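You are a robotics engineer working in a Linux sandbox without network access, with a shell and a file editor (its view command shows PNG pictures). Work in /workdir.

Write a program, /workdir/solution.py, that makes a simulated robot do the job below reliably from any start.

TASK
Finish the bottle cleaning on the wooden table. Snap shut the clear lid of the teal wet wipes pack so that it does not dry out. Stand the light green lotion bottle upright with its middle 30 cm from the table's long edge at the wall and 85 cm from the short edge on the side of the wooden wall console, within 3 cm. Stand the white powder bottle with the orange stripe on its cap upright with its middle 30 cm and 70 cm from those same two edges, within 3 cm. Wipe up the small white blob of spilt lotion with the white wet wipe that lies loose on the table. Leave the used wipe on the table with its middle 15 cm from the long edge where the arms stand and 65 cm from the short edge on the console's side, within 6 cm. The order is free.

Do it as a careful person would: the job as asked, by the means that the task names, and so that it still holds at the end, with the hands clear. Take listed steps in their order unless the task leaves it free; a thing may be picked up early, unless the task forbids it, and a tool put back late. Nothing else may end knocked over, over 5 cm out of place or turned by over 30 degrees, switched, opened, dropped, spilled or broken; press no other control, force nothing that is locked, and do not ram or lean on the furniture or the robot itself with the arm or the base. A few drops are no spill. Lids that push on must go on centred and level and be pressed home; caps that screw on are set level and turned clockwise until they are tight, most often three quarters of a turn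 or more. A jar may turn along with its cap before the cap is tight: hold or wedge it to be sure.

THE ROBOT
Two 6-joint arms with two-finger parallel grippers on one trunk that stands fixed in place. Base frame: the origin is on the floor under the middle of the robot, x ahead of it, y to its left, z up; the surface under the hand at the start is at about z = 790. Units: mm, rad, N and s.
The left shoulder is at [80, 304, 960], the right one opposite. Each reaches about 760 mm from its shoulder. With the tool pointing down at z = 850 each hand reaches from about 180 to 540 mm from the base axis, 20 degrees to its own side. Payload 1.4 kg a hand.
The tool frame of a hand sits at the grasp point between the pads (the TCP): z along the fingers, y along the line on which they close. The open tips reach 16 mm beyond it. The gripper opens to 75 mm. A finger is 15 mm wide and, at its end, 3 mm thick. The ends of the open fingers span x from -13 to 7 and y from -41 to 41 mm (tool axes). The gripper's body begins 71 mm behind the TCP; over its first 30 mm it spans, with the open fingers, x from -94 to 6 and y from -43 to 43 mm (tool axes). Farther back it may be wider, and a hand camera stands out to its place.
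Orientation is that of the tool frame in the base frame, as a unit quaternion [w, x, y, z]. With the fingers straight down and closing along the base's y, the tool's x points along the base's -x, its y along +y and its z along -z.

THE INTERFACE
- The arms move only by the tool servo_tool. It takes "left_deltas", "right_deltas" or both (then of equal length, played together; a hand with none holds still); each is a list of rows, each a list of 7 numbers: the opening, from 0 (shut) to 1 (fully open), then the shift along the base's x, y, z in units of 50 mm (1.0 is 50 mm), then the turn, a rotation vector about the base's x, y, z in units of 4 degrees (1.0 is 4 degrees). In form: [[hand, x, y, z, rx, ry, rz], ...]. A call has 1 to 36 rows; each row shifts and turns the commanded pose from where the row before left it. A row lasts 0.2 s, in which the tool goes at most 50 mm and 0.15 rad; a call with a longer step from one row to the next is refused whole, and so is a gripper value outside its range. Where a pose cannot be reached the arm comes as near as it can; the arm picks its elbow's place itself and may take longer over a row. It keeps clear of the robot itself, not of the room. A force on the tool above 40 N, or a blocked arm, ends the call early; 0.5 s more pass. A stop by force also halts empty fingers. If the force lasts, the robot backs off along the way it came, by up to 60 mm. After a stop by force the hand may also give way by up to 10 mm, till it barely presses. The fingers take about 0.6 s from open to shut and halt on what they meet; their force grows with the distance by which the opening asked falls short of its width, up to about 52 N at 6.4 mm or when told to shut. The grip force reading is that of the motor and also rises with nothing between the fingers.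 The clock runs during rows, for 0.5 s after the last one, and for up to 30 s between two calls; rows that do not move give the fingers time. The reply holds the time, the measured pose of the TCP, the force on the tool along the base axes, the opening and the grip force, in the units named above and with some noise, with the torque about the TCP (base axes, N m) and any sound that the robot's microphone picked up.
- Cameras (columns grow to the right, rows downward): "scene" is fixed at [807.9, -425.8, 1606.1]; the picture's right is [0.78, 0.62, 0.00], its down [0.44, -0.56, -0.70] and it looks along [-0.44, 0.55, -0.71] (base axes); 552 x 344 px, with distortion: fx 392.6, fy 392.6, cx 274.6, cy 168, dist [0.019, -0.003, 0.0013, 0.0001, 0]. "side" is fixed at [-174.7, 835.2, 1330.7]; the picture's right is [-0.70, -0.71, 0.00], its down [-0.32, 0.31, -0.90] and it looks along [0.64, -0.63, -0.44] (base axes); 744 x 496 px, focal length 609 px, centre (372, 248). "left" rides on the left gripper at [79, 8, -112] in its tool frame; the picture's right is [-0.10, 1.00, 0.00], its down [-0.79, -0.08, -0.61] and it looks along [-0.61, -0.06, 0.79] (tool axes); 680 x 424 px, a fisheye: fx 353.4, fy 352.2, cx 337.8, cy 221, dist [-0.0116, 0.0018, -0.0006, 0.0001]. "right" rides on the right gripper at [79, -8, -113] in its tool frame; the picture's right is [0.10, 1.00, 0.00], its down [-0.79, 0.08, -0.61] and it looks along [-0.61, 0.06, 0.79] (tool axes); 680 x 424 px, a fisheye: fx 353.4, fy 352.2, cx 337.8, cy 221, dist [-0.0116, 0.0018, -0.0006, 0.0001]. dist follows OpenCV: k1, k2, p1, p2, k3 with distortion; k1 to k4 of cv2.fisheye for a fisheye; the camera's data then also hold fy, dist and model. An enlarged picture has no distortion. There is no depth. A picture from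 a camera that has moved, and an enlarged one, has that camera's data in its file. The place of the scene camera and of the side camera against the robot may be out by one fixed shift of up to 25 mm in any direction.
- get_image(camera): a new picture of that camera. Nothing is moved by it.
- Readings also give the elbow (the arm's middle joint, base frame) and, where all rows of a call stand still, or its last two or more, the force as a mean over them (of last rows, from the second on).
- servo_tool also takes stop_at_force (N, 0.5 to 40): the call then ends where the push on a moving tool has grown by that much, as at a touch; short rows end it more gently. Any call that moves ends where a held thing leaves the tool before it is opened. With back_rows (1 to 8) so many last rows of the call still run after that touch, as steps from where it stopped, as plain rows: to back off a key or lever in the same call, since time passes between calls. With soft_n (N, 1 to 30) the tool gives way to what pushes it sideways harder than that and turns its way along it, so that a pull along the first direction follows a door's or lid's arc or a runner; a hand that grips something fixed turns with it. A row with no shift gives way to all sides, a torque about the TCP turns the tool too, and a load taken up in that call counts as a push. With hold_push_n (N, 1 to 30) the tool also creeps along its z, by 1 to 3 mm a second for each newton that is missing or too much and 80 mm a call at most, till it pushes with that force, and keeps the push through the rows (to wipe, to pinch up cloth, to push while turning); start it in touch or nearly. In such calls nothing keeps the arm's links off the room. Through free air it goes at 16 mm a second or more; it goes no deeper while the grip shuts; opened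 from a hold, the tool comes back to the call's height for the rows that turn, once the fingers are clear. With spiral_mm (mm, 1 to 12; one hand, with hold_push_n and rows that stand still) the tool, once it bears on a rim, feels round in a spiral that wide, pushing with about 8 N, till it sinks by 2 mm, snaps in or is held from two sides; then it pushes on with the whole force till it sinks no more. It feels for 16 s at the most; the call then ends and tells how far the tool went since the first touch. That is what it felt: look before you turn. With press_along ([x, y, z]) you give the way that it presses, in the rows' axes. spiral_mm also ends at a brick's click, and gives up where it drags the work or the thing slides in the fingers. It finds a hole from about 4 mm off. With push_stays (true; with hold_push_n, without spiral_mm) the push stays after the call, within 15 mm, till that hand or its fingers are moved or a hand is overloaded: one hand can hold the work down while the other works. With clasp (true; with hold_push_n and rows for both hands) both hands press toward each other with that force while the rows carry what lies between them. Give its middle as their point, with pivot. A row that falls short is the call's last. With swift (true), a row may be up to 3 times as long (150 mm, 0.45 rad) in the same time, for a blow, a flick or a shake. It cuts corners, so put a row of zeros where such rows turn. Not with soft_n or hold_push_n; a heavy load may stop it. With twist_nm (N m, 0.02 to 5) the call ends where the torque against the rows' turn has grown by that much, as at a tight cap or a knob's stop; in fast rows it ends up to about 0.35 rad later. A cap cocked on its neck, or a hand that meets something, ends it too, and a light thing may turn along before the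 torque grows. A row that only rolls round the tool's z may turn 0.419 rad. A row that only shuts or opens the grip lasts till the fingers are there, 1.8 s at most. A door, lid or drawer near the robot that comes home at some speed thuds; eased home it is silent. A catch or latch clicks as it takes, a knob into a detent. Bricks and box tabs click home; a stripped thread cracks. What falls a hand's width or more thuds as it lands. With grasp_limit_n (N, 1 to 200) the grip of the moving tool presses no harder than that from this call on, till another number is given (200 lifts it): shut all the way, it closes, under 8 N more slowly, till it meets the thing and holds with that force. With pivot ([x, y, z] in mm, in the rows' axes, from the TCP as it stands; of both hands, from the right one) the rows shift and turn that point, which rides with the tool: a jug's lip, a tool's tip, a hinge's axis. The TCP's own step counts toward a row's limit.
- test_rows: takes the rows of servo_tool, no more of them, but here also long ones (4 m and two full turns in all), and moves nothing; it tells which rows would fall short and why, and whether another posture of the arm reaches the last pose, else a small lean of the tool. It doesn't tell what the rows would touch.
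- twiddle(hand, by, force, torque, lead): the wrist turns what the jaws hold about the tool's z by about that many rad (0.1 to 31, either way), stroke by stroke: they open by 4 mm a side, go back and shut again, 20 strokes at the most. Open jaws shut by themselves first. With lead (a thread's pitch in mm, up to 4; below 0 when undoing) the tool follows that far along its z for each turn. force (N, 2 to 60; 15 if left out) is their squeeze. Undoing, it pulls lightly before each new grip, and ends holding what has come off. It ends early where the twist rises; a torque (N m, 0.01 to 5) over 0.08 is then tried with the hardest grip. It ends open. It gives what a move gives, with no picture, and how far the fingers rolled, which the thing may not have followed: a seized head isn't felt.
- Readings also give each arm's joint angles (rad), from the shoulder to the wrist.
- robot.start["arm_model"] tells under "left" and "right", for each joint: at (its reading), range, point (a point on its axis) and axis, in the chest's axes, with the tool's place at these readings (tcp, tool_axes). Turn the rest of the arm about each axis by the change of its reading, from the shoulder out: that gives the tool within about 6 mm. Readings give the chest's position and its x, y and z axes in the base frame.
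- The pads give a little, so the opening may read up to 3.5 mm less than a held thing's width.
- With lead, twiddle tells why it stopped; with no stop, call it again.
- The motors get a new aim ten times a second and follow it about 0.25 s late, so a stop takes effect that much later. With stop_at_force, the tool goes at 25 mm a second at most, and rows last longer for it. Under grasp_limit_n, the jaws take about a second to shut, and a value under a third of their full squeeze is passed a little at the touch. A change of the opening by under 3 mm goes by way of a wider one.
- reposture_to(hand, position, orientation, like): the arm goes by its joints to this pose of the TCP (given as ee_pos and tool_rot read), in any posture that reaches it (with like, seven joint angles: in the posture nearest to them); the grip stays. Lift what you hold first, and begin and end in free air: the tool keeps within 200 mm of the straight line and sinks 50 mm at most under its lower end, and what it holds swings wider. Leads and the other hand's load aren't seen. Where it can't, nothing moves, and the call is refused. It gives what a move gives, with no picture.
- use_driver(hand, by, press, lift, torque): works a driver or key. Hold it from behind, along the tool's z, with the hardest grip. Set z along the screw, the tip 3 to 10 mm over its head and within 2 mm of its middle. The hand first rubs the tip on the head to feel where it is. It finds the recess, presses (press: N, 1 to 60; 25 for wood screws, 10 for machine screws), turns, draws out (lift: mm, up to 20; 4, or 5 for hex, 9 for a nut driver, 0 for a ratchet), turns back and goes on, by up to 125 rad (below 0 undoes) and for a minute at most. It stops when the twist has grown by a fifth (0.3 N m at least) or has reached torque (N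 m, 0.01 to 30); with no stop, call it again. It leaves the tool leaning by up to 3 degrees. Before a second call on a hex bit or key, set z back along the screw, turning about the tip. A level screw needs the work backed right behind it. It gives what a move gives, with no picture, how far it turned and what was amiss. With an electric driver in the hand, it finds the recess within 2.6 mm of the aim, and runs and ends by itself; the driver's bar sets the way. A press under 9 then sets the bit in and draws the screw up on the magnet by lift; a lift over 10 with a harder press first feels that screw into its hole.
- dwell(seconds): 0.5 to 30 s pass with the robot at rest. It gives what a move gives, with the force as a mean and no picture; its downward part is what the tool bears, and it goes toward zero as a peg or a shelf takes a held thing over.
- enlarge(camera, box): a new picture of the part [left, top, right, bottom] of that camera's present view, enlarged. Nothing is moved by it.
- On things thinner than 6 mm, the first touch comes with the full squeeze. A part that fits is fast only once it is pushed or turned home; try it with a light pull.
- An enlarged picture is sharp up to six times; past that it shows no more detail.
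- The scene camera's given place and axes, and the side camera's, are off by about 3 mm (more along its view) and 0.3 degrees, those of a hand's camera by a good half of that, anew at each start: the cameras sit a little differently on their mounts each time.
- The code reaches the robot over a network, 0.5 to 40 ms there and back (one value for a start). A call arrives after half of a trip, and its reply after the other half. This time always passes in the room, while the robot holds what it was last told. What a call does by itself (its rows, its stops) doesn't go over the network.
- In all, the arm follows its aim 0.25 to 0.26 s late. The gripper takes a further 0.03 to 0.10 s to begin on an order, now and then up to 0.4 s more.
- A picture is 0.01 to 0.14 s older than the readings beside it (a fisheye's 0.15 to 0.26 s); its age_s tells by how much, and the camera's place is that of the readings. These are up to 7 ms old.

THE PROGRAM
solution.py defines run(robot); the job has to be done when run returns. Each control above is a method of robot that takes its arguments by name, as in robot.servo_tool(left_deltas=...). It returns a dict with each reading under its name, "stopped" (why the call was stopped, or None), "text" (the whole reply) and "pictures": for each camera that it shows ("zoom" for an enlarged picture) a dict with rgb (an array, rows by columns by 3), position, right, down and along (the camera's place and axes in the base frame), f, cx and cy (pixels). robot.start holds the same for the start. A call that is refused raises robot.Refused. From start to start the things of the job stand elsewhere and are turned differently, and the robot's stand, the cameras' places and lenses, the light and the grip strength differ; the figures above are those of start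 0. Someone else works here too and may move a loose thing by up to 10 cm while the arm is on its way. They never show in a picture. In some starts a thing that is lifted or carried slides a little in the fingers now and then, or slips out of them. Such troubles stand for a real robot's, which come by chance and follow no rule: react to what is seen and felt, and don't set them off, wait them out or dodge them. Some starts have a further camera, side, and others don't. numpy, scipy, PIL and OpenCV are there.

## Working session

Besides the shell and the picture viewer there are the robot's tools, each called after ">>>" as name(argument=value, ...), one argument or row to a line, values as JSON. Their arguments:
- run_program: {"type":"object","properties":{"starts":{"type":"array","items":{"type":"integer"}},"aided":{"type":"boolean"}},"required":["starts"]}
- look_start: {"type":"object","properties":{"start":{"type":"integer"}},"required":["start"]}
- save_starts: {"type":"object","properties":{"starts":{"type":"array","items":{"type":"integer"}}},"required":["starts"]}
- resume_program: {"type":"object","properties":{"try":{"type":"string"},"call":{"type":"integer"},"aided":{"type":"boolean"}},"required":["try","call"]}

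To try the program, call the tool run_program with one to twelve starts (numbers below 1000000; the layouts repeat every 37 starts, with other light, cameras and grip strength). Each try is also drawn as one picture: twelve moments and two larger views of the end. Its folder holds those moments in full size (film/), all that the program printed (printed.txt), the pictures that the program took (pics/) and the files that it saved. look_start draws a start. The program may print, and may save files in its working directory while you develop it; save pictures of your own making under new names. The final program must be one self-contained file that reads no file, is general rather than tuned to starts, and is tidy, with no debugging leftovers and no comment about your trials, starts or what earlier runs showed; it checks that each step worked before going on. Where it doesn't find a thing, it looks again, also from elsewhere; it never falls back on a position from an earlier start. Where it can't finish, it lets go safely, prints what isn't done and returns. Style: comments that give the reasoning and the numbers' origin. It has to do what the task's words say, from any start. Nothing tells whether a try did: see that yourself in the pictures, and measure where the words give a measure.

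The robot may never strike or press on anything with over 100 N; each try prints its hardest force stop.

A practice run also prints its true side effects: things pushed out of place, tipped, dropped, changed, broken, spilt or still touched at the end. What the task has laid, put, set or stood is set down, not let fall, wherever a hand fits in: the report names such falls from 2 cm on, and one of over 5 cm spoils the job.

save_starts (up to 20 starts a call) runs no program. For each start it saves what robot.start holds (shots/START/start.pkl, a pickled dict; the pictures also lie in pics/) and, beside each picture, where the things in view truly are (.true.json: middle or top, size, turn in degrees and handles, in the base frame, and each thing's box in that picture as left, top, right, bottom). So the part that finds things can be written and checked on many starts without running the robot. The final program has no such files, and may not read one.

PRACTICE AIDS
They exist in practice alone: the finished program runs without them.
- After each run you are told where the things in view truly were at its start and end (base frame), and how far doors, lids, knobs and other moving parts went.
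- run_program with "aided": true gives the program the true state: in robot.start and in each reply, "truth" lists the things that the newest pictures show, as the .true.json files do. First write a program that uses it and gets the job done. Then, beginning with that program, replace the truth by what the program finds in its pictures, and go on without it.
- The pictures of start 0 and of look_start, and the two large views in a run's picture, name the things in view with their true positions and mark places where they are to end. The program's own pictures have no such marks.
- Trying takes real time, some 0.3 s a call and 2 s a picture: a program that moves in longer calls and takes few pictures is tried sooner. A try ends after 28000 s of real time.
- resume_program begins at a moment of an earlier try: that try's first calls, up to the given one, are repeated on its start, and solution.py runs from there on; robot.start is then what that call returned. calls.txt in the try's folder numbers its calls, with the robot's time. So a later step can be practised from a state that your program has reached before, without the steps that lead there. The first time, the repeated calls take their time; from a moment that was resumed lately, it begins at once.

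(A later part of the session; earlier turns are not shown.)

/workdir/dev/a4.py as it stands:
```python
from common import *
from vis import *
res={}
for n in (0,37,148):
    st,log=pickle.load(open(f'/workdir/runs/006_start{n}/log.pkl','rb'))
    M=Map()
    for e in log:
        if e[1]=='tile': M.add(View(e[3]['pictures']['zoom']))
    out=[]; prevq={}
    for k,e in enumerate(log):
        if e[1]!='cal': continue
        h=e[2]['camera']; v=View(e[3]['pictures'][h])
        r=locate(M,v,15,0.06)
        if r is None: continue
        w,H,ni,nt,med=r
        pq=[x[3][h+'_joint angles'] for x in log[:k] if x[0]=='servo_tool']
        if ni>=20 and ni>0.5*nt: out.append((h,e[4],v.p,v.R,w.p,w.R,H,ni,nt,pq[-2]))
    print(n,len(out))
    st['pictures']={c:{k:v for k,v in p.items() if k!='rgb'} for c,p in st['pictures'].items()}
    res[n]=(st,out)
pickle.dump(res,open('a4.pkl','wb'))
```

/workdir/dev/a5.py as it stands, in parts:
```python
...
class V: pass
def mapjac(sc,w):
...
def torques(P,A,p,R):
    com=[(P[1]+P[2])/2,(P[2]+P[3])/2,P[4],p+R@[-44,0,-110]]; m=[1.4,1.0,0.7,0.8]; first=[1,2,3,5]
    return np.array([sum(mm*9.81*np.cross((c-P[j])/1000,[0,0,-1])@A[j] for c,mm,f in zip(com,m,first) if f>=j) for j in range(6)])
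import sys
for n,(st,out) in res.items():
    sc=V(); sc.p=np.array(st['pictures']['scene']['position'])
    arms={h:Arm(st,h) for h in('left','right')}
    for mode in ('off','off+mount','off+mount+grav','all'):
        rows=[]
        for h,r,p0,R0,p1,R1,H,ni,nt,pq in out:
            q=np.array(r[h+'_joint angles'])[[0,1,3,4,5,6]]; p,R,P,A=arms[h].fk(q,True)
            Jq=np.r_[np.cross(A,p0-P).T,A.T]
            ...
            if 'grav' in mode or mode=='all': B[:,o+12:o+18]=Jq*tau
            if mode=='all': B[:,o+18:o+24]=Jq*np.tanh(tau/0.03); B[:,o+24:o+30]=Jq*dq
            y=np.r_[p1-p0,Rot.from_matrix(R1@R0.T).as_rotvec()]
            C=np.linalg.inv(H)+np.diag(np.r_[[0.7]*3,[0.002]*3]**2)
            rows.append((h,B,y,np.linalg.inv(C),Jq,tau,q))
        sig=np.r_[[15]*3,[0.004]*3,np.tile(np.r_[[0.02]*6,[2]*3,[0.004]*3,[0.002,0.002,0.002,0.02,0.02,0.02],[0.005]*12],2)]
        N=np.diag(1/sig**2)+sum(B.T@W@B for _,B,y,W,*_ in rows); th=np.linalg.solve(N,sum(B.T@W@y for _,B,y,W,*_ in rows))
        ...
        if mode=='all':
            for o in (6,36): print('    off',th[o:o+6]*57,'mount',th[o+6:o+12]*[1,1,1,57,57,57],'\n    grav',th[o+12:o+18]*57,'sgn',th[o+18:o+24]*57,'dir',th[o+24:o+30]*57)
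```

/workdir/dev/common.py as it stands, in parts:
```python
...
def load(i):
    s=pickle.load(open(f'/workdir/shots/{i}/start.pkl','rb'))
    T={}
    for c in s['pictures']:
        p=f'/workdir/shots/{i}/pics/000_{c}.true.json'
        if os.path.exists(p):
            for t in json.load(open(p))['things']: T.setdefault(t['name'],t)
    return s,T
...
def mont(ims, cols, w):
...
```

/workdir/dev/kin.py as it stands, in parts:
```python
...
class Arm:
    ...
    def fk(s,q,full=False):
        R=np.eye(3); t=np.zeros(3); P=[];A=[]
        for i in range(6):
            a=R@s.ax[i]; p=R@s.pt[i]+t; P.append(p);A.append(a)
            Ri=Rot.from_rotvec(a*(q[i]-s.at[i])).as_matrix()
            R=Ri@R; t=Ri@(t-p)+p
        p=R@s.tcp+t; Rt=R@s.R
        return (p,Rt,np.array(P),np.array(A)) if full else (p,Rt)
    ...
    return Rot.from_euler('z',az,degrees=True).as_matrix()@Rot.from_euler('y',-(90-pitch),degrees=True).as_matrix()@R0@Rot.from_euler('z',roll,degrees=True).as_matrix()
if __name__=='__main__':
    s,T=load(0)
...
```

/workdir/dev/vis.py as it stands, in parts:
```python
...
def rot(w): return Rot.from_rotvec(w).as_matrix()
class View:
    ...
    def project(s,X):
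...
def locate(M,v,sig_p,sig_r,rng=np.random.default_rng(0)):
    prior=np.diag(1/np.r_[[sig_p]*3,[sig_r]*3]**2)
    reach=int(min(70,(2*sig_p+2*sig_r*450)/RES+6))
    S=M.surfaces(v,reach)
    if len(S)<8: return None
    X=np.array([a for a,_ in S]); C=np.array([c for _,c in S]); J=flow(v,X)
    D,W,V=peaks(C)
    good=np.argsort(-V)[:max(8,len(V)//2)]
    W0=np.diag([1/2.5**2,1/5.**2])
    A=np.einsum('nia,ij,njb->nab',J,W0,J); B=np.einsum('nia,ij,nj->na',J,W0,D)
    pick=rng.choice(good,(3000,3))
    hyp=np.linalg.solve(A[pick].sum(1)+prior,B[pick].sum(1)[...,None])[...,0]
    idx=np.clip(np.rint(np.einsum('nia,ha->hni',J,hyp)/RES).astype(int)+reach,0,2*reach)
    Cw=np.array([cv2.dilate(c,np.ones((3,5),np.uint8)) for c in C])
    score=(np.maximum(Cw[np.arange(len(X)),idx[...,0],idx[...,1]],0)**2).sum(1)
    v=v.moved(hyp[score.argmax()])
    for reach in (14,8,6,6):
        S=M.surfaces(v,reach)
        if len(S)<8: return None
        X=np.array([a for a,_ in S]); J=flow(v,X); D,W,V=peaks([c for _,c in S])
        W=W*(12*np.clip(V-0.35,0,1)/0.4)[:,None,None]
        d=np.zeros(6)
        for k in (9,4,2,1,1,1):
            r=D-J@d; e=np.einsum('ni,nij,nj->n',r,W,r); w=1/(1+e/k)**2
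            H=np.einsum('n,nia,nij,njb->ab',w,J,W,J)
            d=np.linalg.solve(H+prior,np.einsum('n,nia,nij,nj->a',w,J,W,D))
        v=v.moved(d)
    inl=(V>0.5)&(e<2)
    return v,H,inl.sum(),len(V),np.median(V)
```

>>> run_program(
  starts=[1,33],
  aided=true,
)

```text
start 1: the program ran to its end; ended at 242 s after 149 calls; force stops 0; side effects: none; picture: runs/007_start1/film.png
truly, at the start (base frame, mm): wipes lid middle [489.0, -471.0, 845.0], turned to 163.2 degrees (shut 0.0, open 172.0); lotion bottle middle [577.0, 136.0, 877.0], turned -90.0 degrees; wooden table top [650.0, 150.0, 790.0], turned -90.0 degrees; powder bottle middle [660.0, 77.0, 863.0], turned -90.0 degrees; wet wipe middle [374.0, -166.0, 794.0], its own corners [[313.0, -141.0, 793.0], [433.0, -154.0, 790.0], [438.0, -114.0, 790.0], [328.0, -125.0, 790.0]], 49% lying open; flip lid middle [577.0, 136.0, 969.0], turned to -0.0 degrees (shut 0.0, open 150.0); wet wipes pack middle [497.0, -408.0, 812.0], turned -7.0 degrees; bottle cap middle [660.0, 77.0, 940.0], turned -90.0 degrees
truly, at the end (base frame, mm): wipes lid middle [489.0, -471.0, 845.0], turned to 163.2 degrees (shut 0.0, open 172.0); lotion bottle middle [577.0, 136.0, 877.0], turned -90.0 degrees; wooden table top [650.0, 150.0, 790.0], turned -90.0 degrees; powder bottle middle [660.0, 77.0, 863.0], turned -90.0 degrees; wet wipe middle [374.0, -166.0, 794.0], its own corners [[313.0, -141.0, 793.0], [433.0, -154.0, 790.0], [438.0, -114.0, 790.0], [328.0, -125.0, 790.0]], 49% lying open; wet wipes pack middle [497.0, -408.0, 812.0], turned -7.0 degrees; flip lid middle [577.0, 136.0, 969.0], turned to -0.0 degrees (shut 0.0, open 150.0)
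truly, parts that move: wipes lid turns from 0 (shut) to 172 (open) degrees: 163.2 at the start, 163.2 to 163.2 on the way, 163.2 at the end; flip lid turns from 0 (shut) to 150 (open) degrees: -0 at the start, -0 to -0 on the way, -0 at the end

start 33: the program ran to its end; ended at 223 s after 149 calls; force stops 0; side effects: none; picture: runs/007_start33/film.png
truly, at the start (base frame, mm): wipes lid middle [439.0, -421.0, 845.0], turned to 163.2 degrees (shut 0.0, open 172.0); lotion bottle middle [363.0, 106.0, 877.0], turned -90.0 degrees; wooden table top [600.0, 200.0, 790.0], turned -90.0 degrees; powder bottle middle [451.0, 153.0, 863.0], turned -90.0 degrees; wet wipe middle [324.0, -116.0, 794.0], its own corners [[263.0, -91.0, 793.0], [383.0, -104.0, 790.0], [388.0, -64.0, 790.0], [278.0, -75.0, 790.0]], 49% lying open; flip lid middle [363.0, 106.0, 969.0], turned to -0.0 degrees (shut 0.0, open 150.0); bottle cap middle [451.0, 153.0, 940.0], turned -90.0 degrees; wet wipes pack middle [447.0, -358.0, 812.0], turned -7.0 degrees
truly, at the end (base frame, mm): wipes lid middle [439.0, -421.0, 845.0], turned to 163.2 degrees (shut 0.0, open 172.0); lotion bottle middle [363.0, 106.0, 877.0], turned -90.0 degrees; wooden table top [600.0, 200.0, 790.0], turned -90.0 degrees; powder bottle middle [451.0, 153.0, 863.0], turned -90.0 degrees; wet wipe middle [324.0, -116.0, 794.0], its own corners [[263.0, -91.0, 793.0], [383.0, -104.0, 790.0], [388.0, -64.0, 790.0], [278.0, -75.0, 790.0]], 49% lying open; wet wipes pack middle [447.0, -358.0, 812.0], turned -7.0 degrees; flip lid middle [363.0, 106.0, 969.0], turned to -0.0 degrees (shut 0.0, open 150.0); bottle cap middle [451.0, 153.0, 940.0], turned -90.0 degrees
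truly, parts that move: wipes lid turns from 0 (shut) to 172 (open) degrees: 163.2 at the start, 163.2 to 163.2 on the way, 163.2 at the end; flip lid turns from 0 (shut) to 150 (open) degrees: -0 at the start, -0 to -0 on the way, -0 at the end
```

```bash
cd /workdir/dev; sed -i 's/for n in (0,37,148):/for n in (0,37,148,1,33):/; s#runs/006_start{n}#runs/00{7 if n in(1,33) else 6}_start{n}#' a4.py; python3 a4.py
python3 - <<'EOF'
s=open('a5.py').read()
s=s.replace("('off','off+mount','off+mount+grav','all')","('mount grav','mount grav base','bigmount grav','bigmount grav base')")
s=s.replace("if mode=='all': B[:,o+18:o+24]=Jq*np.tanh(tau/0.03); B[:,o+24:o+30]=Jq*dq","B[:,o+24:o+30]=Jq*dq\n            if 'base' in mode: B[:3,o+18:o+21]=np.eye(3)")
s=s.replace("[0.02]*6,[2]*3,[0.004]*3,[0.002,0.002,0.002,0.02,0.02,0.02],[0.005]*12","[0.04]*6,([15]*3+[0.05]*3 if 'big' in mode else [2]*3+[0.004]*3),[0.002,0.002,0.002,0.02,0.02,0.02],[10]*6,[0.002]*6")
s=s.replace("if mode=='all':\n","if n in (1,33) and mode in('mount grav','bigmount grav base'):\n").replace("'sgn',th[o+18:o+24]*57","'base',th[o+18:o+21]")
open('a5.py','w').write(s)
EOF
python3 a5.py
```

```text
0 49
37 56
148 55
1 60
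33 58
0 mount grav rms [0.64 1.27 0.85 0.17 0.11 0.13] chi2/n 3.9 scene [ 12.38   3.46 -24.42   0.17  -0.09   0.05]
0 mount grav base rms [0.56 1.12 0.84 0.16 0.12 0.13] chi2/n 3.7 scene [  8.88   2.4  -25.52   0.17  -0.11   0.  ]
0 bigmount grav rms [0.63 1.26 0.86 0.17 0.11 0.13] chi2/n 3.9 scene [ 12.4    3.55 -24.55   0.18  -0.09   0.06]
0 bigmount grav base rms [0.56 1.12 0.84 0.16 0.12 0.13] chi2/n 3.7 scene [  8.81   2.38 -25.68   0.18  -0.11   0.  ]
37 mount grav rms [0.59 0.92 1.09 0.2  0.14 0.16] chi2/n 5.2 scene [  5.02   2.91 -13.74  -0.29  -0.05  -0.03]
37 mount grav base rms [0.57 0.93 1.08 0.2  0.14 0.16] chi2/n 5.2 scene [  2.96   2.72 -14.2   -0.29  -0.06   0.04]
37 bigmount grav rms [0.58 0.92 1.09 0.19 0.14 0.16] chi2/n 5.2 scene [  4.92   2.65 -13.93  -0.29  -0.06  -0.03]
37 bigmount grav base rms [0.57 0.92 1.09 0.19 0.14 0.16] chi2/n 5.2 scene [  2.85   2.61 -14.39  -0.29  -0.06   0.04]
148 mount grav rms [0.64 1.   0.96 0.2  0.14 0.17] chi2/n 4.4 scene [ 13.5    5.64 -18.08  -0.16   0.25   0.01]
148 mount grav base rms [0.62 1.01 0.95 0.2  0.14 0.17] chi2/n 4.4 scene [ 11.2    4.55 -18.52  -0.16   0.25   0.02]
148 bigmount grav rms [0.66 1.02 0.96 0.2  0.14 0.17] chi2/n 4.4 scene [ 13.33   6.08 -17.9   -0.17   0.25  -0.  ]
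148 bigmount grav base rms [0.65 1.03 0.95 0.2  0.14 0.17] chi2/n 4.4 scene [ 10.98   4.73 -18.38  -0.17   0.25   0.02]
1 mount grav rms [0.91 1.12 1.46 0.37 0.22 0.14] chi2/n 12.6 scene [  5.49   5.11 -21.53   0.07   0.18   0.97]
    off [-1.69 -0.39  1.21  3.72 -1.65  2.92] mount [-2.34 -0.9   0.2   0.13 -0.21 -0.  ] 
    grav [ 0.    0.03 -0.1   0.65 -0.49 -0.02] base [0. 0. 0.] dir [-0.11 -0.08 -0.12 -0.09 -0.19 -0.02]
    off [ 1.5  -0.86  1.95 -0.02  1.5  -0.91] mount [ 1.99  0.19 -2.57 -0.19  0.05 -0.02] 
    grav [ 0.    0.05 -0.15  0.41 -0.29 -0.  ] base [0. 0. 0.] dir [-0.1  -0.01 -0.02 -0.04 -0.02 -0.04]
1 mount grav base rms [0.68 1.25 1.43 0.38 0.21 0.14] chi2/n 12.1 scene [ -5.15  -2.78 -20.07   0.07   0.18  -0.03]
1 bigmount grav rms [0.91 1.13 1.46 0.37 0.22 0.14] chi2/n 12.6 scene [  5.48   5.09 -21.45   0.06   0.18   0.97]
1 bigmount grav base rms [0.68 1.27 1.43 0.38 0.21 0.14] chi2/n 12.1 scene [ -5.18  -2.74 -20.11   0.07   0.18  -0.03]
    off [-0.6  -0.44  1.    4.02 -1.67  1.44] mount [-2.22 -4.32 -0.99  0.08 -0.2  -1.56] 
    grav [ 0.    0.03 -0.1   0.52 -0.66 -0.02] base [ 6.94  1.99 -1.89] dir [-0.1  -0.08 -0.11 -0.09 -0.19 -0.03]
    off [ 0.61 -0.65  1.33  0.29  1.49 -0.34] mount [ 1.64 -0.87 -3.65 -0.16  0.09 -0.5 ] 
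    grav [ 0.    0.04 -0.12  0.28 -0.47 -0.  ] base [-4.63 -0.77 -1.67] dir [-0.11 -0.01 -0.01 -0.04 -0.02 -0.05]
33 mount grav rms [0.85 1.42 1.76 0.19 0.2  0.16] chi2/n 7.8 scene [-17.13  -2.03 -13.64  -0.03  -0.03  -0.38]
    off [-0.36 -0.56  2.03  1.17 -2.09  4.07] mount [ 0.79  1.31 -2.36 -0.05 -0.35 -0.07] 
    grav [ 0.    0.1  -0.43  1.08  1.12 -0.  ] base [0. 0. 0.] dir [-0.15 -0.16 -0.07 -0.03 -0.05  0.01]
    off [-0.77 -0.55  1.1   2.08 -0.29  0.65] mount [-0.84  0.45  1.4  -0.09 -0.19 -0.  ] 
    grav [ 0.    0.04 -0.08  0.49  0.61  0.  ] base [0. 0. 0.] dir [-0.06 -0.07 -0.06  0.   -0.12 -0.03]
33 mount grav base rms [0.5  0.92 1.63 0.18 0.19 0.13] chi2/n 6.1 scene [ -8.42  -1.95 -12.28  -0.01  -0.05   0.02]
33 bigmount grav rms [0.85 1.41 1.76 0.2  0.2  0.16] chi2/n 7.8 scene [-17.11  -2.   -13.69  -0.03  -0.03  -0.38]
33 bigmount grav base rms [0.5  0.93 1.63 0.18 0.19 0.13] chi2/n 6.1 scene [ -8.52  -1.86 -12.37  -0.01  -0.05   0.01]
    off [-0.64 -0.48  1.79  1.17 -2.13  2.  ] mount [ 0.89 -3.3  -2.55 -0.1  -0.35 -2.23] 
    grav [ 0.    0.1  -0.39  0.96  1.24 -0.  ] base [-0.49  4.2   1.08] dir [-0.14 -0.14 -0.05 -0.04 -0.05  0.01]
    off [-0.02 -0.25 -0.02  2.58 -0.39  0.45] mount [-1.12  2.04 -0.72  0.05 -0.14  0.47] 
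    grav [ 0.    0.03 -0.02  0.34  0.14 -0.  ] base [ 4.28 -3.38 -3.03] dir [-0.07 -0.05 -0.02  0.01 -0.13 -0.05]
```

```bash
cd /workdir/dev; cat > a8.py <<'EOF'
from common import *
from kin import Arm
from vis import *
from scipy.optimize import least_squares
res=pickle.load(open('a4.pkl','rb'))
src=open('a5.py').read(); exec(src[src.index('class V'):src.index('import sys')])
def prep(n):
    st,out=res[n]; sc=V(); sc.p=np.array(st['pictures']['scene']['position'])
    arms={h:Arm(st,h) for h in('left','right')}; D=[]
    for h,r,p0,R0,p1,R1,H,ni,nt,pq in out:
        q=np.array(r[h+'_joint angles'])[[0,1,3,4,5,6]]; p,R,P,A=arms[h].fk(q,True)
        w=V(); w.p=p1;w.R=R1
        C=np.linalg.inv(H)+np.diag(np.r_[[0.7]*3,[0.002]*3]**2)
        D.append(dict(h=h,q=q,p=p,R=R,P=P,A=A,p0=p0,R0=R0,p1=p1,R1=R1,Ms=mapjac(sc,w),L=np.linalg.cholesky(np.linalg.inv(C)).T,tau=torques(P,A,p,R),dq=np.sign(q-np.array(pq)[[0,1,3,4,5,6]])))
    return arms,D
groups=dict(off=[0.04]*6,mount=[2]*3+[0.004]*3,grav=[1e-9,0.001,0.002,0.01,0.01,1e-9],dir=[0.002]*6,base=[5]*3+[0.01]*3,toolrot=[0.04]*3,link=[3]*3,tool=[5]*3)
def model(arms,d,th):
    a=arms[d['h']]; g=lambda k: th.get(k,np.zeros(len(groups[k])))
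    q=d['q']+g('off')+g('grav')*d['tau']+g('dir')*d['dq']
    p,R,P,A=a.fk(q,True)
    u=lambda v:v/np.linalg.norm(v)
    p=p+g('link')[0]*u(P[2]-P[1])+g('link')[1]*u(P[3]-P[2])+g('link')[2]*A[1]+R@g('tool')
    R=R@rot(g('toolrot'))
    Rb=rot(g('base')[3:]); p=Rb@(p-P[0])+P[0]+g('base')[:3]; R=Rb@R
    c=d['R'].T@(d['p0']-d['p'])+g('mount')[:3]
    return p+R@c,R@rot(g('mount')[3:])@d['R'].T@d['R0']
def fit(arms,D,use):
    sig=np.r_[[15]*3,[0.004]*3,np.tile(np.concatenate([groups[k] for k in use]),2)]
    def unpack(x):
        x=x*sig; o=6; T={}
        for h in('left','right'):
            T[h]={}
            for k in use: T[h][k]=x[o:o+len(groups[k])]; o+=len(groups[k])
        return x[:6],T
    def err(x,DD):
        s,T=unpack(x); E=[]
        for d in DD:
            p,R=model(arms,d,T[d['h']]); E.append(np.r_[d['p1']-p,Rot.from_matrix(d['R1']@R.T).as_rotvec()]-d['Ms']@s)
        return np.array(E)
    f=lambda x: np.r_[np.concatenate([d['L']@e for d,e in zip(D,err(x,D))]),x]
    r=least_squares(f,np.zeros(len(sig)),max_nfev=6,loss='soft_l1',f_scale=3)
    return unpack(r.x),err(r.x,D),r.cost
if __name__=='__main__':
  for n in (1,33):
    arms,D=prep(n)
    for use in (['off','mount','grav','dir'],['off','mount','grav','dir','base'],['off','mount','grav','dir','toolrot'],['off','mount','grav','dir','link'],['off','mount','grav','dir','base','toolrot','link']):
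        (s,T),E,c=fit(arms,D,use)
        print(n,use[4:],'cost %.0f'%c,np.median(np.abs(E),0)*1.48*[1,1,1,57,57,57],s*[1,1,1,57,57,57])
    for h in T: print('   ',h,{k:(v*np.where(np.array(groups[k])<1,57,1)).round(2).tolist() for k,v in T[h].items()})
EOF
time python3 a8.py
cat > a9.py <<'EOF'
from common import *
def quatR(q): return Rot.from_quat([q[1],q[2],q[3],q[0]]).as_matrix()
st,log=pickle.load(open('/workdir/runs/007_start1/log.pkl','rb')); ims=[]
for e in log:
    if e[1]!='geo': continue
    z=e[3]['pictures']['zoom']; r=e[4]; p=np.array(r['right_ee_pos']); R=quatR(r['right_tool_rot'])
    im=np.clip(255*(z['rgb'][...,::-1]/255.)**0.55,0,255).astype(np.uint8).copy()
    ax=0 if abs(R[:,1]@z['along'])>abs(R[:,0]@z['along']) else 1
    for a in range(-120,121,20):
        for b in range(-240,21,20):
            t=np.array([0,0,b*1.]); t[ax]=a
            if ax==1: t[0]=-10
            uv=project(z,p+R@t); cv2.circle(im,tuple(int(v) for v in uv),3 if a==0 or b==0 else 1,(0,0,255) if (a%100 or b%100) else (255,0,0),-1)
    ims.append(im[:,100:640])
print(len(ims)); cv2.imwrite('a9.png',mont(ims,4,420))
EOF
python3 a9.py
```

```text
1 [] cost 531 [0.81 1.61 1.7  0.42 0.24 0.26] [ -4.39  -0.92 -18.4   -0.     0.02   0.22]
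1 ['base'] cost 286 [0.76 1.13 0.98 0.29 0.16 0.22] [ -5.56  -3.68 -15.35  -0.03   0.03   0.1 ]
1 ['toolrot'] cost 920 [2.49 1.69 1.57 0.5  0.32 0.21] [ -4.02  -2.98 -13.27  -0.07   0.01   0.06]
1 ['link'] cost 622 [1.47 1.97 1.54 0.44 0.26 0.16] [ -5.44  -2.57 -15.91  -0.05   0.01   0.1 ]
1 ['base', 'toolrot', 'link'] cost 722 [2.17 1.58 1.44 0.45 0.24 0.2 ] [ -3.85  -3.77 -12.21  -0.06   0.01   0.04]
    left {'off': [-0.99, 0.59, 0.29, 2.93, -1.38, 1.43], 'mount': [-0.43, -0.29, -0.26, 0.01, -0.01, -0.01], 'grav': [0.0, 0.0, 0.0, 0.14, -0.03, -0.0], 'dir': [-0.01, -0.0, 0.0, -0.0, 0.0, -0.0], 'base': [2.02, 0.73, 2.51, 0.01, -0.04, 0.06], 'toolrot': [0.32, 0.58, -1.14], 'link': [0.97, 0.32, 0.11]}
    right {'off': [0.59, -0.54, 0.53, 0.87, 1.42, -0.43], 'mount': [0.46, -0.0, -0.29, -0.0, 0.01, -0.0], 'grav': [0.0, 0.0, 0.01, 0.1, 0.01, -0.0], 'dir': [-0.0, 0.0, -0.0, -0.01, -0.0, -0.0], 'base': [-1.59, -0.31, 0.37, -0.08, -0.15, 0.04], 'toolrot': [-0.19, 0.04, -0.42], 'link': [0.12, -0.52, 0.02]}
33 [] cost 904 [1.31 1.99 1.93 0.57 0.29 0.29] [ -9.62  -1.13 -11.83  -0.07   0.01  -0.02]
33 ['base'] cost 830 [0.96 1.76 1.78 0.57 0.27 0.26] [ -8.73  -1.95 -11.45  -0.06   0.01   0.  ]
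33 ['toolrot'] cost 728 [1.1  2.15 1.24 0.44 0.27 0.3 ] [ -9.73  -0.86 -12.41  -0.09  -0.02   0.01]
33 ['link'] cost 891 [1.24 2.13 1.79 0.56 0.3  0.29] [ -9.44  -1.42 -11.69  -0.07   0.01  -0.01]
33 ['base', 'toolrot', 'link'] cost 682 [0.83 2.16 1.07 0.48 0.26 0.28] [ -8.89  -1.98 -11.83  -0.08  -0.01   0.02]
    left {'off': [-0.52, -0.01, -0.04, 1.64, -1.96, 1.96], 'mount': [0.23, -0.13, -0.45, 0.0, -0.01, -0.02], 'grav': [0.0, 0.01, 0.0, 0.18, -0.01, 0.0], 'dir': [-0.01, 0.0, -0.01, -0.01, -0.0, -0.0], 'base': [-0.36, 0.69, 1.46, 0.11, -0.1, 0.03], 'toolrot': [-0.39, -0.35, -1.83], 'link': [0.29, -0.44, -0.18]}
    right {'off': [-0.36, 0.36, 0.44, 1.83, -0.17, 0.36], 'mount': [-0.22, 0.11, -0.11, -0.0, -0.01, 0.0], 'grav': [-0.0, 0.0, 0.01, 0.08, -0.01, -0.0], 'dir': [-0.01, -0.0, -0.0, 0.0, -0.0, -0.0], 'base': [1.35, -0.47, 1.29, 0.01, -0.05, -0.02], 'toolrot': [-0.08, -0.0, 0.26], 'link': [0.38, 0.11, -0.18]}
4
real	0m30.483s
user	0m35.000s
sys	0m0.119s
```

View /workdir/dev/a9.png

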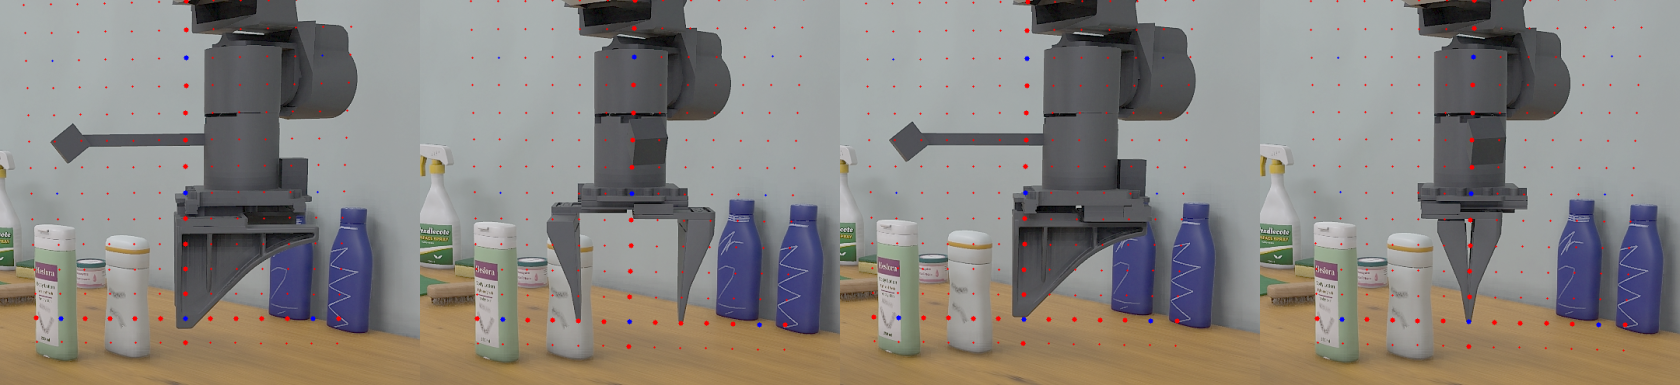

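```bash
cd /workdir/dev
python3 - <<'EOF'
s=open('a8.py').read()
s=s.replace("""    r=least_squares(f,np.zeros(len(sig)),max_nfev=6,loss='soft_l1',f_scale=3)
    return unpack(r.x),err(r.x,D),r.cost""","""    x=np.zeros(len(sig)); n=6*len(D)
    for it in range(2):
        r=f(x); J=np.array([(f(x+1e-3*e)-r)/1e-3 for e in np.eye(len(x))]).T; w=np.ones(len(r))
        for k in range(8):
            dx=-np.linalg.lstsq(J*w[:,None],r*w,rcond=None)[0]; e=(r+J@dx)[:n].reshape(-1,6)
            w[:n]=np.repeat((1+(e**2).sum(1)/20)**-0.5,6)
        x=x+dx
    return unpack(x),err(x,D),np.median((f(x)[:n].reshape(-1,6)**2).sum(1))""").replace('cost %.0f','chi %.1f').replace("for n in (1,33)","for n in (1,33,37)")
open('a8.py','w').write(s)
EOF
python3 a8.py
```

```text
1 [] chi 7.3 [0.81 1.17 0.97 0.44 0.22 0.11] [  4.21   4.76 -21.65   0.07   0.14   0.92]
1 ['base'] chi 1.2 [0.28 0.53 0.52 0.1  0.09 0.09] [ -6.91  -0.94 -17.78  -0.06   0.02   0.11]
1 ['toolrot'] chi 7.3 [0.78 1.17 0.97 0.44 0.21 0.1 ] [  4.24   4.75 -21.6    0.07   0.14   0.92]
1 ['link'] chi 7.4 [0.59 1.24 0.94 0.42 0.18 0.1 ] [  1.67   4.79 -24.45   0.12   0.12   0.81]
1 ['base', 'toolrot', 'link'] chi 1.1 [0.31 0.47 0.45 0.1  0.09 0.09] [ -6.07  -2.1  -16.34  -0.06   0.02   0.11]
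    left {'off': [-0.68, 0.77, 0.16, 4.08, -2.18, 2.23], 'mount': [-2.47, -1.41, -0.24, 0.04, -0.07, 0.01], 'grav': [-0.0, 0.05, 0.04, 0.46, 0.67, 0.0], 'dir': [-0.12, -0.07, -0.04, -0.04, -0.1, -0.05], 'base': [5.45, 2.42, -2.8, 0.25, -1.58, 0.04], 'toolrot': [0.01, -0.11, -0.87], 'link': [-0.16, 1.12, 0.59]}
    right {'off': [0.66, 0.31, 0.56, 0.23, 1.27, -0.38], 'mount': [1.8, 0.09, -1.93, -0.01, 0.01, -0.01], 'grav': [-0.0, 0.04, 0.03, 0.3, 0.55, -0.0], 'dir': [-0.12, -0.02, -0.01, -0.03, -0.07, -0.06], 'base': [-4.78, -2.18, -0.78, 0.05, -1.03, 0.04], 'toolrot': [-0.18, 0.03, -0.45], 'link': [0.52, 0.58, -0.09]}
33 [] chi 5.1 [0.81 1.42 1.38 0.18 0.17 0.15] [-16.48  -1.2  -13.67  -0.04  -0.02  -0.35]
33 ['base'] chi 1.0 [0.28 0.58 0.58 0.08 0.08 0.11] [-10.41  -1.87 -12.23  -0.04  -0.07   0.  ]
33 ['toolrot'] chi 5.2 [0.8  1.45 1.38 0.19 0.16 0.15] [-16.5   -1.16 -13.72  -0.04  -0.02  -0.35]
33 ['link'] chi 3.7 [0.41 0.82 1.17 0.19 0.14 0.12] [-19.02   6.38 -17.21  -0.02  -0.02  -0.31]
33 ['base', 'toolrot', 'link'] chi 1.0 [0.27 0.57 0.61 0.08 0.08 0.1 ] [-10.46  -1.48 -12.58  -0.03  -0.07   0.  ]
    left {'off': [-0.52, 0.19, 0.12, 1.16, -2.37, 2.15], 'mount': [0.39, 0.11, -3.03, 0.0, -0.05, -0.02], 'grav': [-0.0, 0.05, -0.02, 0.38, 0.82, 0.0], 'dir': [-0.13, -0.04, -0.02, -0.04, -0.04, -0.06], 'base': [-1.47, 3.83, 0.76, 0.3, -0.51, 0.03], 'toolrot': [-0.1, -0.18, -2.24], 'link': [0.04, -0.11, 0.86]}
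    right {'off': [-0.04, 0.51, -0.51, 2.51, -0.58, 0.93], 'mount': [-1.41, 0.92, -0.08, -0.02, -0.04, -0.01], 'grav': [-0.0, 0.03, 0.05, 0.35, 0.73, 0.0], 'dir': [-0.09, -0.04, -0.01, 0.01, -0.07, -0.04], 'base': [2.63, -3.67, -3.12, 0.07, -0.73, -0.0], 'toolrot': [0.1, -0.04, 0.01], 'link': [-0.12, -0.44, -0.71]}
37 [] chi 3.6 [0.65 0.71 0.76 0.17 0.15 0.17] [  5.45   3.16 -13.38  -0.27  -0.04  -0.03]
37 ['base'] chi 1.0 [0.37 0.52 0.36 0.06 0.11 0.08] [  3.7    2.02 -11.44  -0.11  -0.     0.01]
37 ['toolrot'] chi 3.6 [0.61 0.75 0.77 0.17 0.16 0.16] [  5.47   2.97 -13.47  -0.28  -0.05  -0.04]
37 ['link'] chi 3.3 [0.47 0.86 0.92 0.16 0.13 0.16] [  2.94   0.3  -15.38  -0.28  -0.03  -0.03]
37 ['base', 'toolrot', 'link'] chi 0.9 [0.36 0.59 0.35 0.06 0.1  0.07] [  4.68   2.58 -10.86  -0.12  -0.01   0.01]
    left {'off': [-0.46, 0.23, -0.09, -1.96, -1.21, -0.58], 'mount': [-1.91, 0.73, 1.77, -0.02, -0.02, -0.02], 'grav': [0.0, 0.04, 0.01, 0.29, 0.71, 0.0], 'dir': [-0.13, -0.03, -0.01, -0.04, -0.07, -0.07], 'base': [-0.18, 0.93, -0.12, 0.23, -0.79, 0.03], 'toolrot': [-0.03, -0.12, -0.16], 'link': [0.23, 0.17, -0.72]}
    right {'off': [0.12, 0.84, 0.08, -2.26, -0.03, 0.19], 'mount': [-1.96, 0.23, -0.26, -0.01, -0.06, -0.0], 'grav': [-0.0, 0.04, -0.01, 0.37, 0.51, -0.0], 'dir': [-0.08, -0.07, -0.07, -0.01, -0.07, -0.07], 'base': [-0.34, -1.22, -2.14, 0.1, -1.41, 0.01], 'toolrot': [-0.02, -0.2, -0.04], 'link': [0.86, 0.08, -1.03]}
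```

```bash
cd /workdir
mkdir -p src; cat > src/10_head.py <<'EOF'
"""Finish the bottle cleaning: shut the wipes pack, stand both bottles, wipe up the lotion.

The scene camera and the arms' readings are out by up to 25 mm and 6 degrees, so the
program first calibrates them against each other on the table's wood grain.  From then on
all positions are in that one calibrated frame.  Units: mm, rad, N.
"""
import cv2
import numpy as np
from scipy.spatial.transform import Rotation

TABLE_Z = 790.0                      # the table top; all cameras are calibrated onto this plane
UP = np.array([0.0, 0.0, 1.0])
DEG = np.pi / 180


class Trouble(Exception):
    """A step did not work out."""


def rot(vector):
    return Rotation.from_rotvec(vector).as_matrix()


def rotvec(matrix):
    return Rotation.from_matrix(matrix).as_rotvec()


def turn(axis, angle):
    """Rotation matrices about base axis 0, 1 or 2, for an array of angles."""
    angle = np.asarray(angle, float)
    i, j = (axis + 1) % 3, (axis + 2) % 3
    out = np.zeros(angle.shape + (3, 3))
    out[..., axis, axis] = 1
    out[..., i, i] = out[..., j, j] = np.cos(angle)
    out[..., j, i] = np.sin(angle)
    out[..., i, j] = -np.sin(angle)
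    return out


def apply(matrix, vector):
    return (matrix @ np.asarray(vector, float)[..., None])[..., 0]


def norm(vector):
    return np.linalg.norm(vector, axis=-1)


def wrap(angle, period=2 * np.pi):
    return (angle + period / 2) % period - period / 2


def grid(*axes):
    """All combinations of the given values, one per row."""
    return np.stack(np.meshgrid(*axes, indexing="ij"), -1).reshape(-1, len(axes))


FINGERS_DOWN = np.diag([-1.0, 1.0, -1.0])


def aim(heading, pitch, lean=0.0):
    """Tool orientation: fingers along a heading, pitched below the level, then leaned about it."""
    return turn(2, heading) @ turn(0, lean) @ turn(1, np.asarray(pitch) - np.pi / 2) @ FINGERS_DOWN

EOF
cat > src/20_arm.py <<'EOF'

# ---------------------------------------------------------------- arm geometry

JOINTS = [0, 1, 3, 4, 5, 6]          # the readings' third joint is fixed
SQUARE = np.array([0, 0, 1, 1, 1, 0]) * np.pi / 2   # upper arm up, forearm ahead, fingers down
# Give of the links under their weight, unseen by the motors (rad per N m), and the link
# masses that go with it; both fitted to hand-camera poses.
SAG = np.array([0, 0.04, 0.02, 0.35, 0.7, 0]) * DEG
MASSES = (1.4, 1.0, 0.7, 0.8)


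class Arm:
    """Kinematics of one arm for whole arrays of postures, nominal and calibrated."""

    def __init__(self, start, name):
        model = start["arm_model"][name]
        self.sign = 1 if name == "left" else -1        # the arms are mirror images
        self.limits = np.array(model["range"])[JOINTS]
        # Turn the given model to the square posture and read the link lengths off it.
        points = np.array(model["point"])[JOINTS].tolist() + [model["tcp"]]
        points, axes = np.array(points), np.array(model["axis"])[JOINTS]
        for j, angle in enumerate(SQUARE - np.array(model["at"])[JOINTS]):
            step = rot(axes[j] / norm(axes[j]) * angle)
            points[j + 1:] = (points[j + 1:] - points[j]) @ step.T + points[j]
            axes[j + 1:] = axes[j + 1:] @ step.T
        points += start["chest position"]
        wrist = np.array([points[3, 0], points[3, 1], points[4, 2]])
        self.base = np.array([points[0, 0], points[0, 1], points[1, 2]])
        self.links = np.diff([self.base, *points[1:4], wrist], axis=0) * [1, 0, 1]
        self.hand = FINGERS_DOWN @ (points[6] - wrist)
        # Calibration: joint offsets, then shift and turn of the arm's base and of its camera.
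        self.error = np.zeros(18)

    def nominal(self, q):
        """TCP, tool axes, joint centres and joint axes as the robot itself reckons them."""
        q = np.asarray(q, float)
        swing = turn(2, -self.sign * q[..., 0])
        pitches = np.cumsum(q[..., 1:4] - SQUARE[1:4], -1)
        frames = [swing] + [swing @ turn(1, pitches[..., j]) for j in range(3)]
        points = [np.broadcast_to(self.base, q.shape[:-1] + (3,))]
        for frame, link in zip(frames, self.links):
            points.append(points[-1] + frame @ link)
        tool = (frames[3] @ turn(0, self.sign * (q[..., 4] - SQUARE[4]))
                @ turn(2, self.sign * q[..., 5]) @ FINGERS_DOWN)
        axes = [-self.sign * swing[..., 2], *[swing[..., 1]] * 3,
                self.sign * frames[3][..., 0], -self.sign * tool[..., 2]]
        return (points[4] + tool @ self.hand, tool,
                np.stack(points + points[4:], -2), np.stack(axes, -2))

    def torques(self, q, force):
        """Joint torques (N m) of a force on the TCP."""
        tcp, _, points, axes = self.nominal(q)
        return (np.cross(tcp[..., None, :] - points, force) * axes).sum(-1) / 1000

    def sag(self, q):
        tcp, tool, points, axes = self.nominal(q)
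        centres = (points[..., 1:3, :].mean(-2), points[..., 2:4, :].mean(-2), points[..., 4, :],
                   tcp + tool @ [-44.0, 0, -110])
        torque = 0
        for centre, mass, carriers in zip(centres, MASSES, (2, 3, 4, 6)):
            lever = np.cross(centre[..., None, :] - points, -UP * mass * 9.81e-3)
            torque = torque + (lever * axes).sum(-1) * (np.arange(6) < carriers)
        return SAG * torque

    def forward(self, q):
        """Like nominal, but where the arm truly is at these joint readings."""
        tcp, tool, points, axes = self.nominal(q + self.error[:6] + self.sag(q))
        tilt, origin = rot(self.error[9:12]), self.base + self.error[6:9]
        return ((tcp - self.base) @ tilt.T + origin, tilt @ tool,
                (points - self.base) @ tilt.T + origin, axes @ tilt.T)

    def inverse(self, tcp, tool):
        """Joint readings that truly give a pose, elbow up; NaN where it is out of reach."""
        tilt = rot(self.error[9:12])
        tool = tilt.T @ tool
        wrist = (tcp - self.base - self.error[6:9]) @ tilt - tool @ self.hand
        heading = np.arctan2(wrist[..., 1], wrist[..., 0])
        m = turn(2, -heading) @ tool @ FINGERS_DOWN
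        pitch = np.arctan2(m[..., 0, 2], m[..., 2, 2])
        reach = apply(turn(2, -heading), wrist) - self.links[0] - turn(1, pitch) @ self.links[3]
        upper, fore, span = norm(self.links[1]), norm(self.links[2]), norm(reach)
        with np.errstate(invalid="ignore"):
            bend = np.arccos((span ** 2 - upper ** 2 - fore ** 2) / (2 * upper * fore))
        shoulder = (np.arctan2(reach[..., 0], reach[..., 2])
                    - np.arctan2(fore * np.sin(bend), upper + fore * np.cos(bend)))
        elbow = bend - np.arctan2(self.links[2, 0], self.links[2, 2])
        q = SQUARE + np.stack([-self.sign * heading, shoulder, elbow, wrap(pitch - shoulder - elbow),
                               self.sign * np.arcsin(np.clip(-m[..., 1, 2], -1, 1)),
                               self.sign * np.arctan2(m[..., 1, 0], m[..., 1, 1])], -1)
        return q - self.error[:6] - self.sag(q)

    def slack(self, q):
        """Angle left to the nearest joint stop or singularity; negative beyond it."""
        low, high = self.limits.T.copy()
        low[2] = 0.3                                   # the arm is straight at 0.24
        low[4], high[4] = low[4] + 0.06, high[4] - 0.06     # the wrist's axes line up at its stops
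        return np.nan_to_num(np.minimum(q - low, high - q).min(-1), nan=-1.0)

EOF
cat > src/30_vision.py <<'EOF'

# ---------------------------------------------------------------- pictures

class View:
    """A picture with its camera."""

    def __init__(self, picture):
        self.rgb = picture["rgb"]
        self.place = np.array(picture["position"], float)
        self.axes = rot(rotvec(np.array([picture[k] for k in ("right", "down", "along")]).T))
        self.focal = np.array([picture["f"], picture.get("fy", picture["f"])])
        self.centre = np.array([picture["cx"], picture["cy"]])
        self.model, self.dist = picture.get("model"), picture.get("dist")

    def at(self, place, axes):
        view = object.__new__(View)
        view.__dict__.update(self.__dict__, place=place, axes=axes)
        return view

    def moved(self, change):
        return self.at(self.place + change[:3], rot(change[3:]) @ self.axes)

    def project(self, points):
        local = (np.asarray(points, float) - self.place) @ self.axes
        if self.model == "fisheye":
            radius = np.maximum(norm(local[..., :2]), 1e-9)
            angle = np.arctan2(radius, local[..., 2])
            angle = angle * np.polyval([*self.dist[::-1], 1], angle ** 2)
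            flat = local[..., :2] * (angle / radius)[..., None]
        else:
            flat = local[..., :2] / np.maximum(local[..., 2:], 1e-3)
            if self.model == "radial":      # the tangential terms are under half a pixel
                k1, k2, _, _, k3 = self.dist
                flat = flat * np.polyval([k3, k2, k1, 1], np.minimum(norm(flat) ** 2, 4))[..., None]
        return flat * self.focal + self.centre

    def shows(self, pixels, border=2):
        size = np.array(self.rgb.shape[1::-1])
        return ((pixels >= border) & (pixels <= size - 1 - border)).all(-1)


def blur(image, sigma):
    return cv2.GaussianBlur(image, (0, 0), sigma)


def sample(image, pixels):
    """Bilinear values of an image on a 2-D array of pixel positions."""
    return cv2.remap(image, np.clip(pixels, -9, 9999).astype(np.float32), None, cv2.INTER_LINEAR)


def is_wood(rgb):
    """Orange-brown by chromaticity, which the light's strength does not change."""
    red, green, blue = np.moveaxis(blur(rgb.astype(np.float32), 1.0) + 2, 2, 0)
    total, hue = red + green + blue, (green - blue) / np.maximum(red - blue, 1)
    return (red - blue > 0.2 * total) & (hue > 0.3) & (hue < 0.8) & (total > 45)


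CELL = 1.5                           # mm per cell of the table map, about one enlarged pixel
PATCH = 48                           # cells along a patch of grain that is matched as a whole


def table_flow(view, points):
    """How the table points under fixed pixels move when the camera shifts and turns."""
    ray = points - view.place
    drop = np.concatenate([np.broadcast_to(np.eye(2), (len(ray), 2, 2)),
                           -(ray[:, :2] / ray[:, 2:])[..., None]], 2)
    return np.concatenate([drop, drop @ np.cross(np.eye(3), ray[:, None]).transpose(0, 2, 1)], 2)


class GrainMap:
    """The table's wood grain seen from above; a camera's true pose is found by matching it."""

    def __init__(self, views):
        xs, ys = np.arange(100, 1150, CELL), np.arange(-800, 900, CELL)    # all that the arms face
        self.cells = grid(xs, ys, [TABLE_Z]).reshape(len(xs), len(ys), 3)
        self.grain = np.zeros(self.cells.shape[:2], np.float32)
        self.weight = np.zeros_like(self.grain)
        for view in views:
            self.add(view)

    @staticmethod
    def flatten(view, cells, coarsest):
        """Contrast-normalised grain on the cells, and where wood is seen finely enough."""
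        pixels = view.project(cells)
        wood = cv2.erode(is_wood(view.rgb).astype(np.uint8), np.ones((5, 5), np.uint8))
        pixel_size = norm(cells - view.place) ** 2 / (view.place[2] - TABLE_Z) / view.focal[0]
        seen = np.float32((sample(wood, pixels) > 0) & view.shows(pixels) & (pixel_size < coarsest))
        light = sample(blur(np.log(view.rgb[..., :2].sum(2, dtype=np.float32) + 10), 0.6), pixels)

        def mean(image, sigma):
            return blur(image * seen, sigma) / (blur(seen, sigma) + 1e-4)

        grain = mean(light, 1) - mean(light, 5)
        return seen * grain / np.sqrt(mean(grain ** 2, 8) + 0.004 ** 2), seen

    def add(self, view, coarsest=6.0):
        grain, seen = self.flatten(view, self.cells, coarsest)
        weight = blur(seen, 3) * seen
        self.grain = (self.grain * self.weight + grain * weight) / np.maximum(self.weight + weight, 1e-6)
        self.weight += weight

    def correlate(self, view, reach):
        """Patches of a view, and each one's correlation with the map over shifts of +-reach cells."""
        middle = ((view.place - self.cells[0, 0])[:2] / CELL).astype(int)
        top, left = np.maximum(middle - 330, 0)
        cells = self.cells[top:middle[0] + 330, left:middle[1] + 330]
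        grain, seen = self.flatten(view, cells, 3.2)
        padded = np.pad(self.grain, reach)[top:, left:]
        points, scores = [], []
        for i, j in grid(*[np.arange(0, n - PATCH, 30) for n in seen.shape]):
            patch, mask = grain[i:i + PATCH, j:j + PATCH], seen[i:i + PATCH, j:j + PATCH]
            window = padded[i:i + PATCH + 2 * reach, j:j + PATCH + 2 * reach]
            if mask.mean() > 0.7 and window.any():
                energy = np.maximum(cv2.matchTemplate(window ** 2, mask, cv2.TM_CCORR), 0.4 * PATCH ** 2)
                scores.append(cv2.matchTemplate(window, patch, cv2.TM_CCORR)
                              / np.sqrt(energy * (patch ** 2).sum()))
                points.append(cells[i:i + PATCH, j:j + PATCH].mean((0, 1)))
        return np.array(points), np.array(scores)

    @staticmethod
    def peaks(scores):
        """Shift, sharpness (2 x 2; low along the grain) and height of each correlation peak."""
        shifts, sharpness = [], []
        for score in scores:
            size = len(score)
            i, j = np.clip(np.unravel_index(score.argmax(), score.shape), 2, size - 3)
            s = score[i - 2:i + 3:2, j - 2:j + 3:2]
            slope = np.array([s[2, 1] - s[0, 1], s[1, 2] - s[1, 0]]) / 4
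            mixed = (s[2, 2] + s[0, 0] - s[2, 0] - s[0, 2]) / 4
            bends, ways = np.linalg.eigh(-np.array([[s[2, 1] + s[0, 1] - 2 * s[1, 1], mixed],
                                                    [mixed, s[1, 2] + s[1, 0] - 2 * s[1, 1]]]) / 4)
            curve = ways * np.maximum(bends, 1e-3) @ ways.T
            shifts.append(np.array([i, j]) - size // 2 + np.clip(np.linalg.solve(curve, slope), -2, 2))
            sharpness.append(curve)
        return np.array(shifts) * CELL, np.array(sharpness) / CELL ** 2, scores.max((1, 2))

    def locate(self, view, shift, angle):
        """Find a view that may be out by about this shift and angle.

        Returns it with its information matrix and the table points used, or None.
        """
        prior = np.diag(np.repeat([shift, angle], 3) ** -2.0)
        reach = int(min(70, (2 * shift + 900 * angle) / CELL + 6))
        points, scores = self.correlate(view, reach)
        if len(points) < 12:
            return None
        # Grain repeats, so single peaks may lie: try poses from triples and let all patches vote.
        flow = table_flow(view, points)
        shifts, _, heights = self.peaks(scores)
        triples = np.random.default_rng(0).choice(np.argsort(-heights)[:len(points) // 2 + 2], (3000, 3))
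        square = np.einsum("nia,nib->nab", flow, flow) / 16
        pull = np.einsum("nia,ni->na", flow, shifts) / 16
        guesses = np.linalg.solve(square[triples].sum(1) + prior, pull[triples].sum(1)[..., None])[..., 0]
        index = np.rint(np.einsum("nia,ga->ign", flow, guesses) / CELL).astype(int) + reach
        widened = np.array([cv2.dilate(score, np.ones((5, 5), np.uint8)) for score in scores])
        votes = np.maximum(widened[(np.arange(len(points)), *np.clip(index, 0, 2 * reach))], 0) ** 2
        view = view.moved(guesses[votes.sum(1).argmax()])
        for reach in (14, 8, 6):
            points, scores = self.correlate(view, reach)
            if len(points) < 12:
                return None
            flow = table_flow(view, points)
            shifts, sharpness, heights = self.peaks(scores)
            sharpness *= 30 * np.clip(heights - 0.35, 0, 1)[:, None, None]
            change = np.zeros(6)
            for scale in (9, 4, 2, 1, 1):
                miss = shifts - flow @ change
                misfit = np.einsum("ni,nij,nj->n", miss, sharpness, miss)
                weighted = np.einsum("n,nia,nij->naj", (1 + misfit / scale) ** -2, flow, sharpness)
                information = (weighted @ flow).sum(0) + prior
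                change = np.linalg.solve(information, apply(weighted, shifts).sum(0))
            view = view.moved(change)
        agree = (heights > 0.5) & (misfit < 2)
        return (view, information, points[agree]) if agree.sum() >= max(12, 0.4 * len(points)) else None

EOF
cat > dev/t_kin.py <<'EOF'
import sys; sys.path.insert(0,'/workdir/dev')
from common import load
import kin
exec(open('/workdir/src/10_head.py').read()+open('/workdir/src/20_arm.py').read())
s,T=load(5); rng=np.random.default_rng(0)
for h in('left','right'):
    a=Arm(s,h); b=kin.Arm(s,h); print(a.base,a.links,a.hand)
    q=rng.uniform([-1,-.5,.4,-1,.3,-2],[1,1.4,2.5,1.5,2.8,2],(200,6))
    p,R,P,A=a.nominal(q); print(max(np.abs(b.fk(x)[0]-y).max() for x,y in zip(q,p)), max(np.abs(b.fk(x,True)[3]-y).max() for x,y in zip(q,A)))
    a.error=rng.normal(size=18)*np.r_[[.03]*6,[4]*3,[.01]*3,[0]*6]
    p,R,_,_=a.forward(q); q2=a.inverse(p,R); print(np.nanpercentile(np.abs(q2-q).max(1),[50,90]))
print(aim(0,np.radians(60),np.radians(30))[:,2])
EOF
python3 dev/t_kin.py
```

```text
[ 60.  299.8 960. ] [[ 19.97  -0.     0.  ]
 [  0.02   0.   263.96]
 [245.04   0.    60.03]
 [  0.     0.   -73.95]] [ 44.04   0.05 166.31]
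0.11893084296491452 0.00017764214781304521
[0. 0.]
[  60.  -300.2  960. ] [[ 19.98  -0.     0.  ]
 [ -0.01   0.   264.01]
 [245.05   0.    60.01]
 [  0.     0.   -73.97]] [ 44.    -0.02 166.35]
0.09267655929488683 0.00012823489899535523
[0. 0.]
[ 0.5   0.43 -0.75]
```

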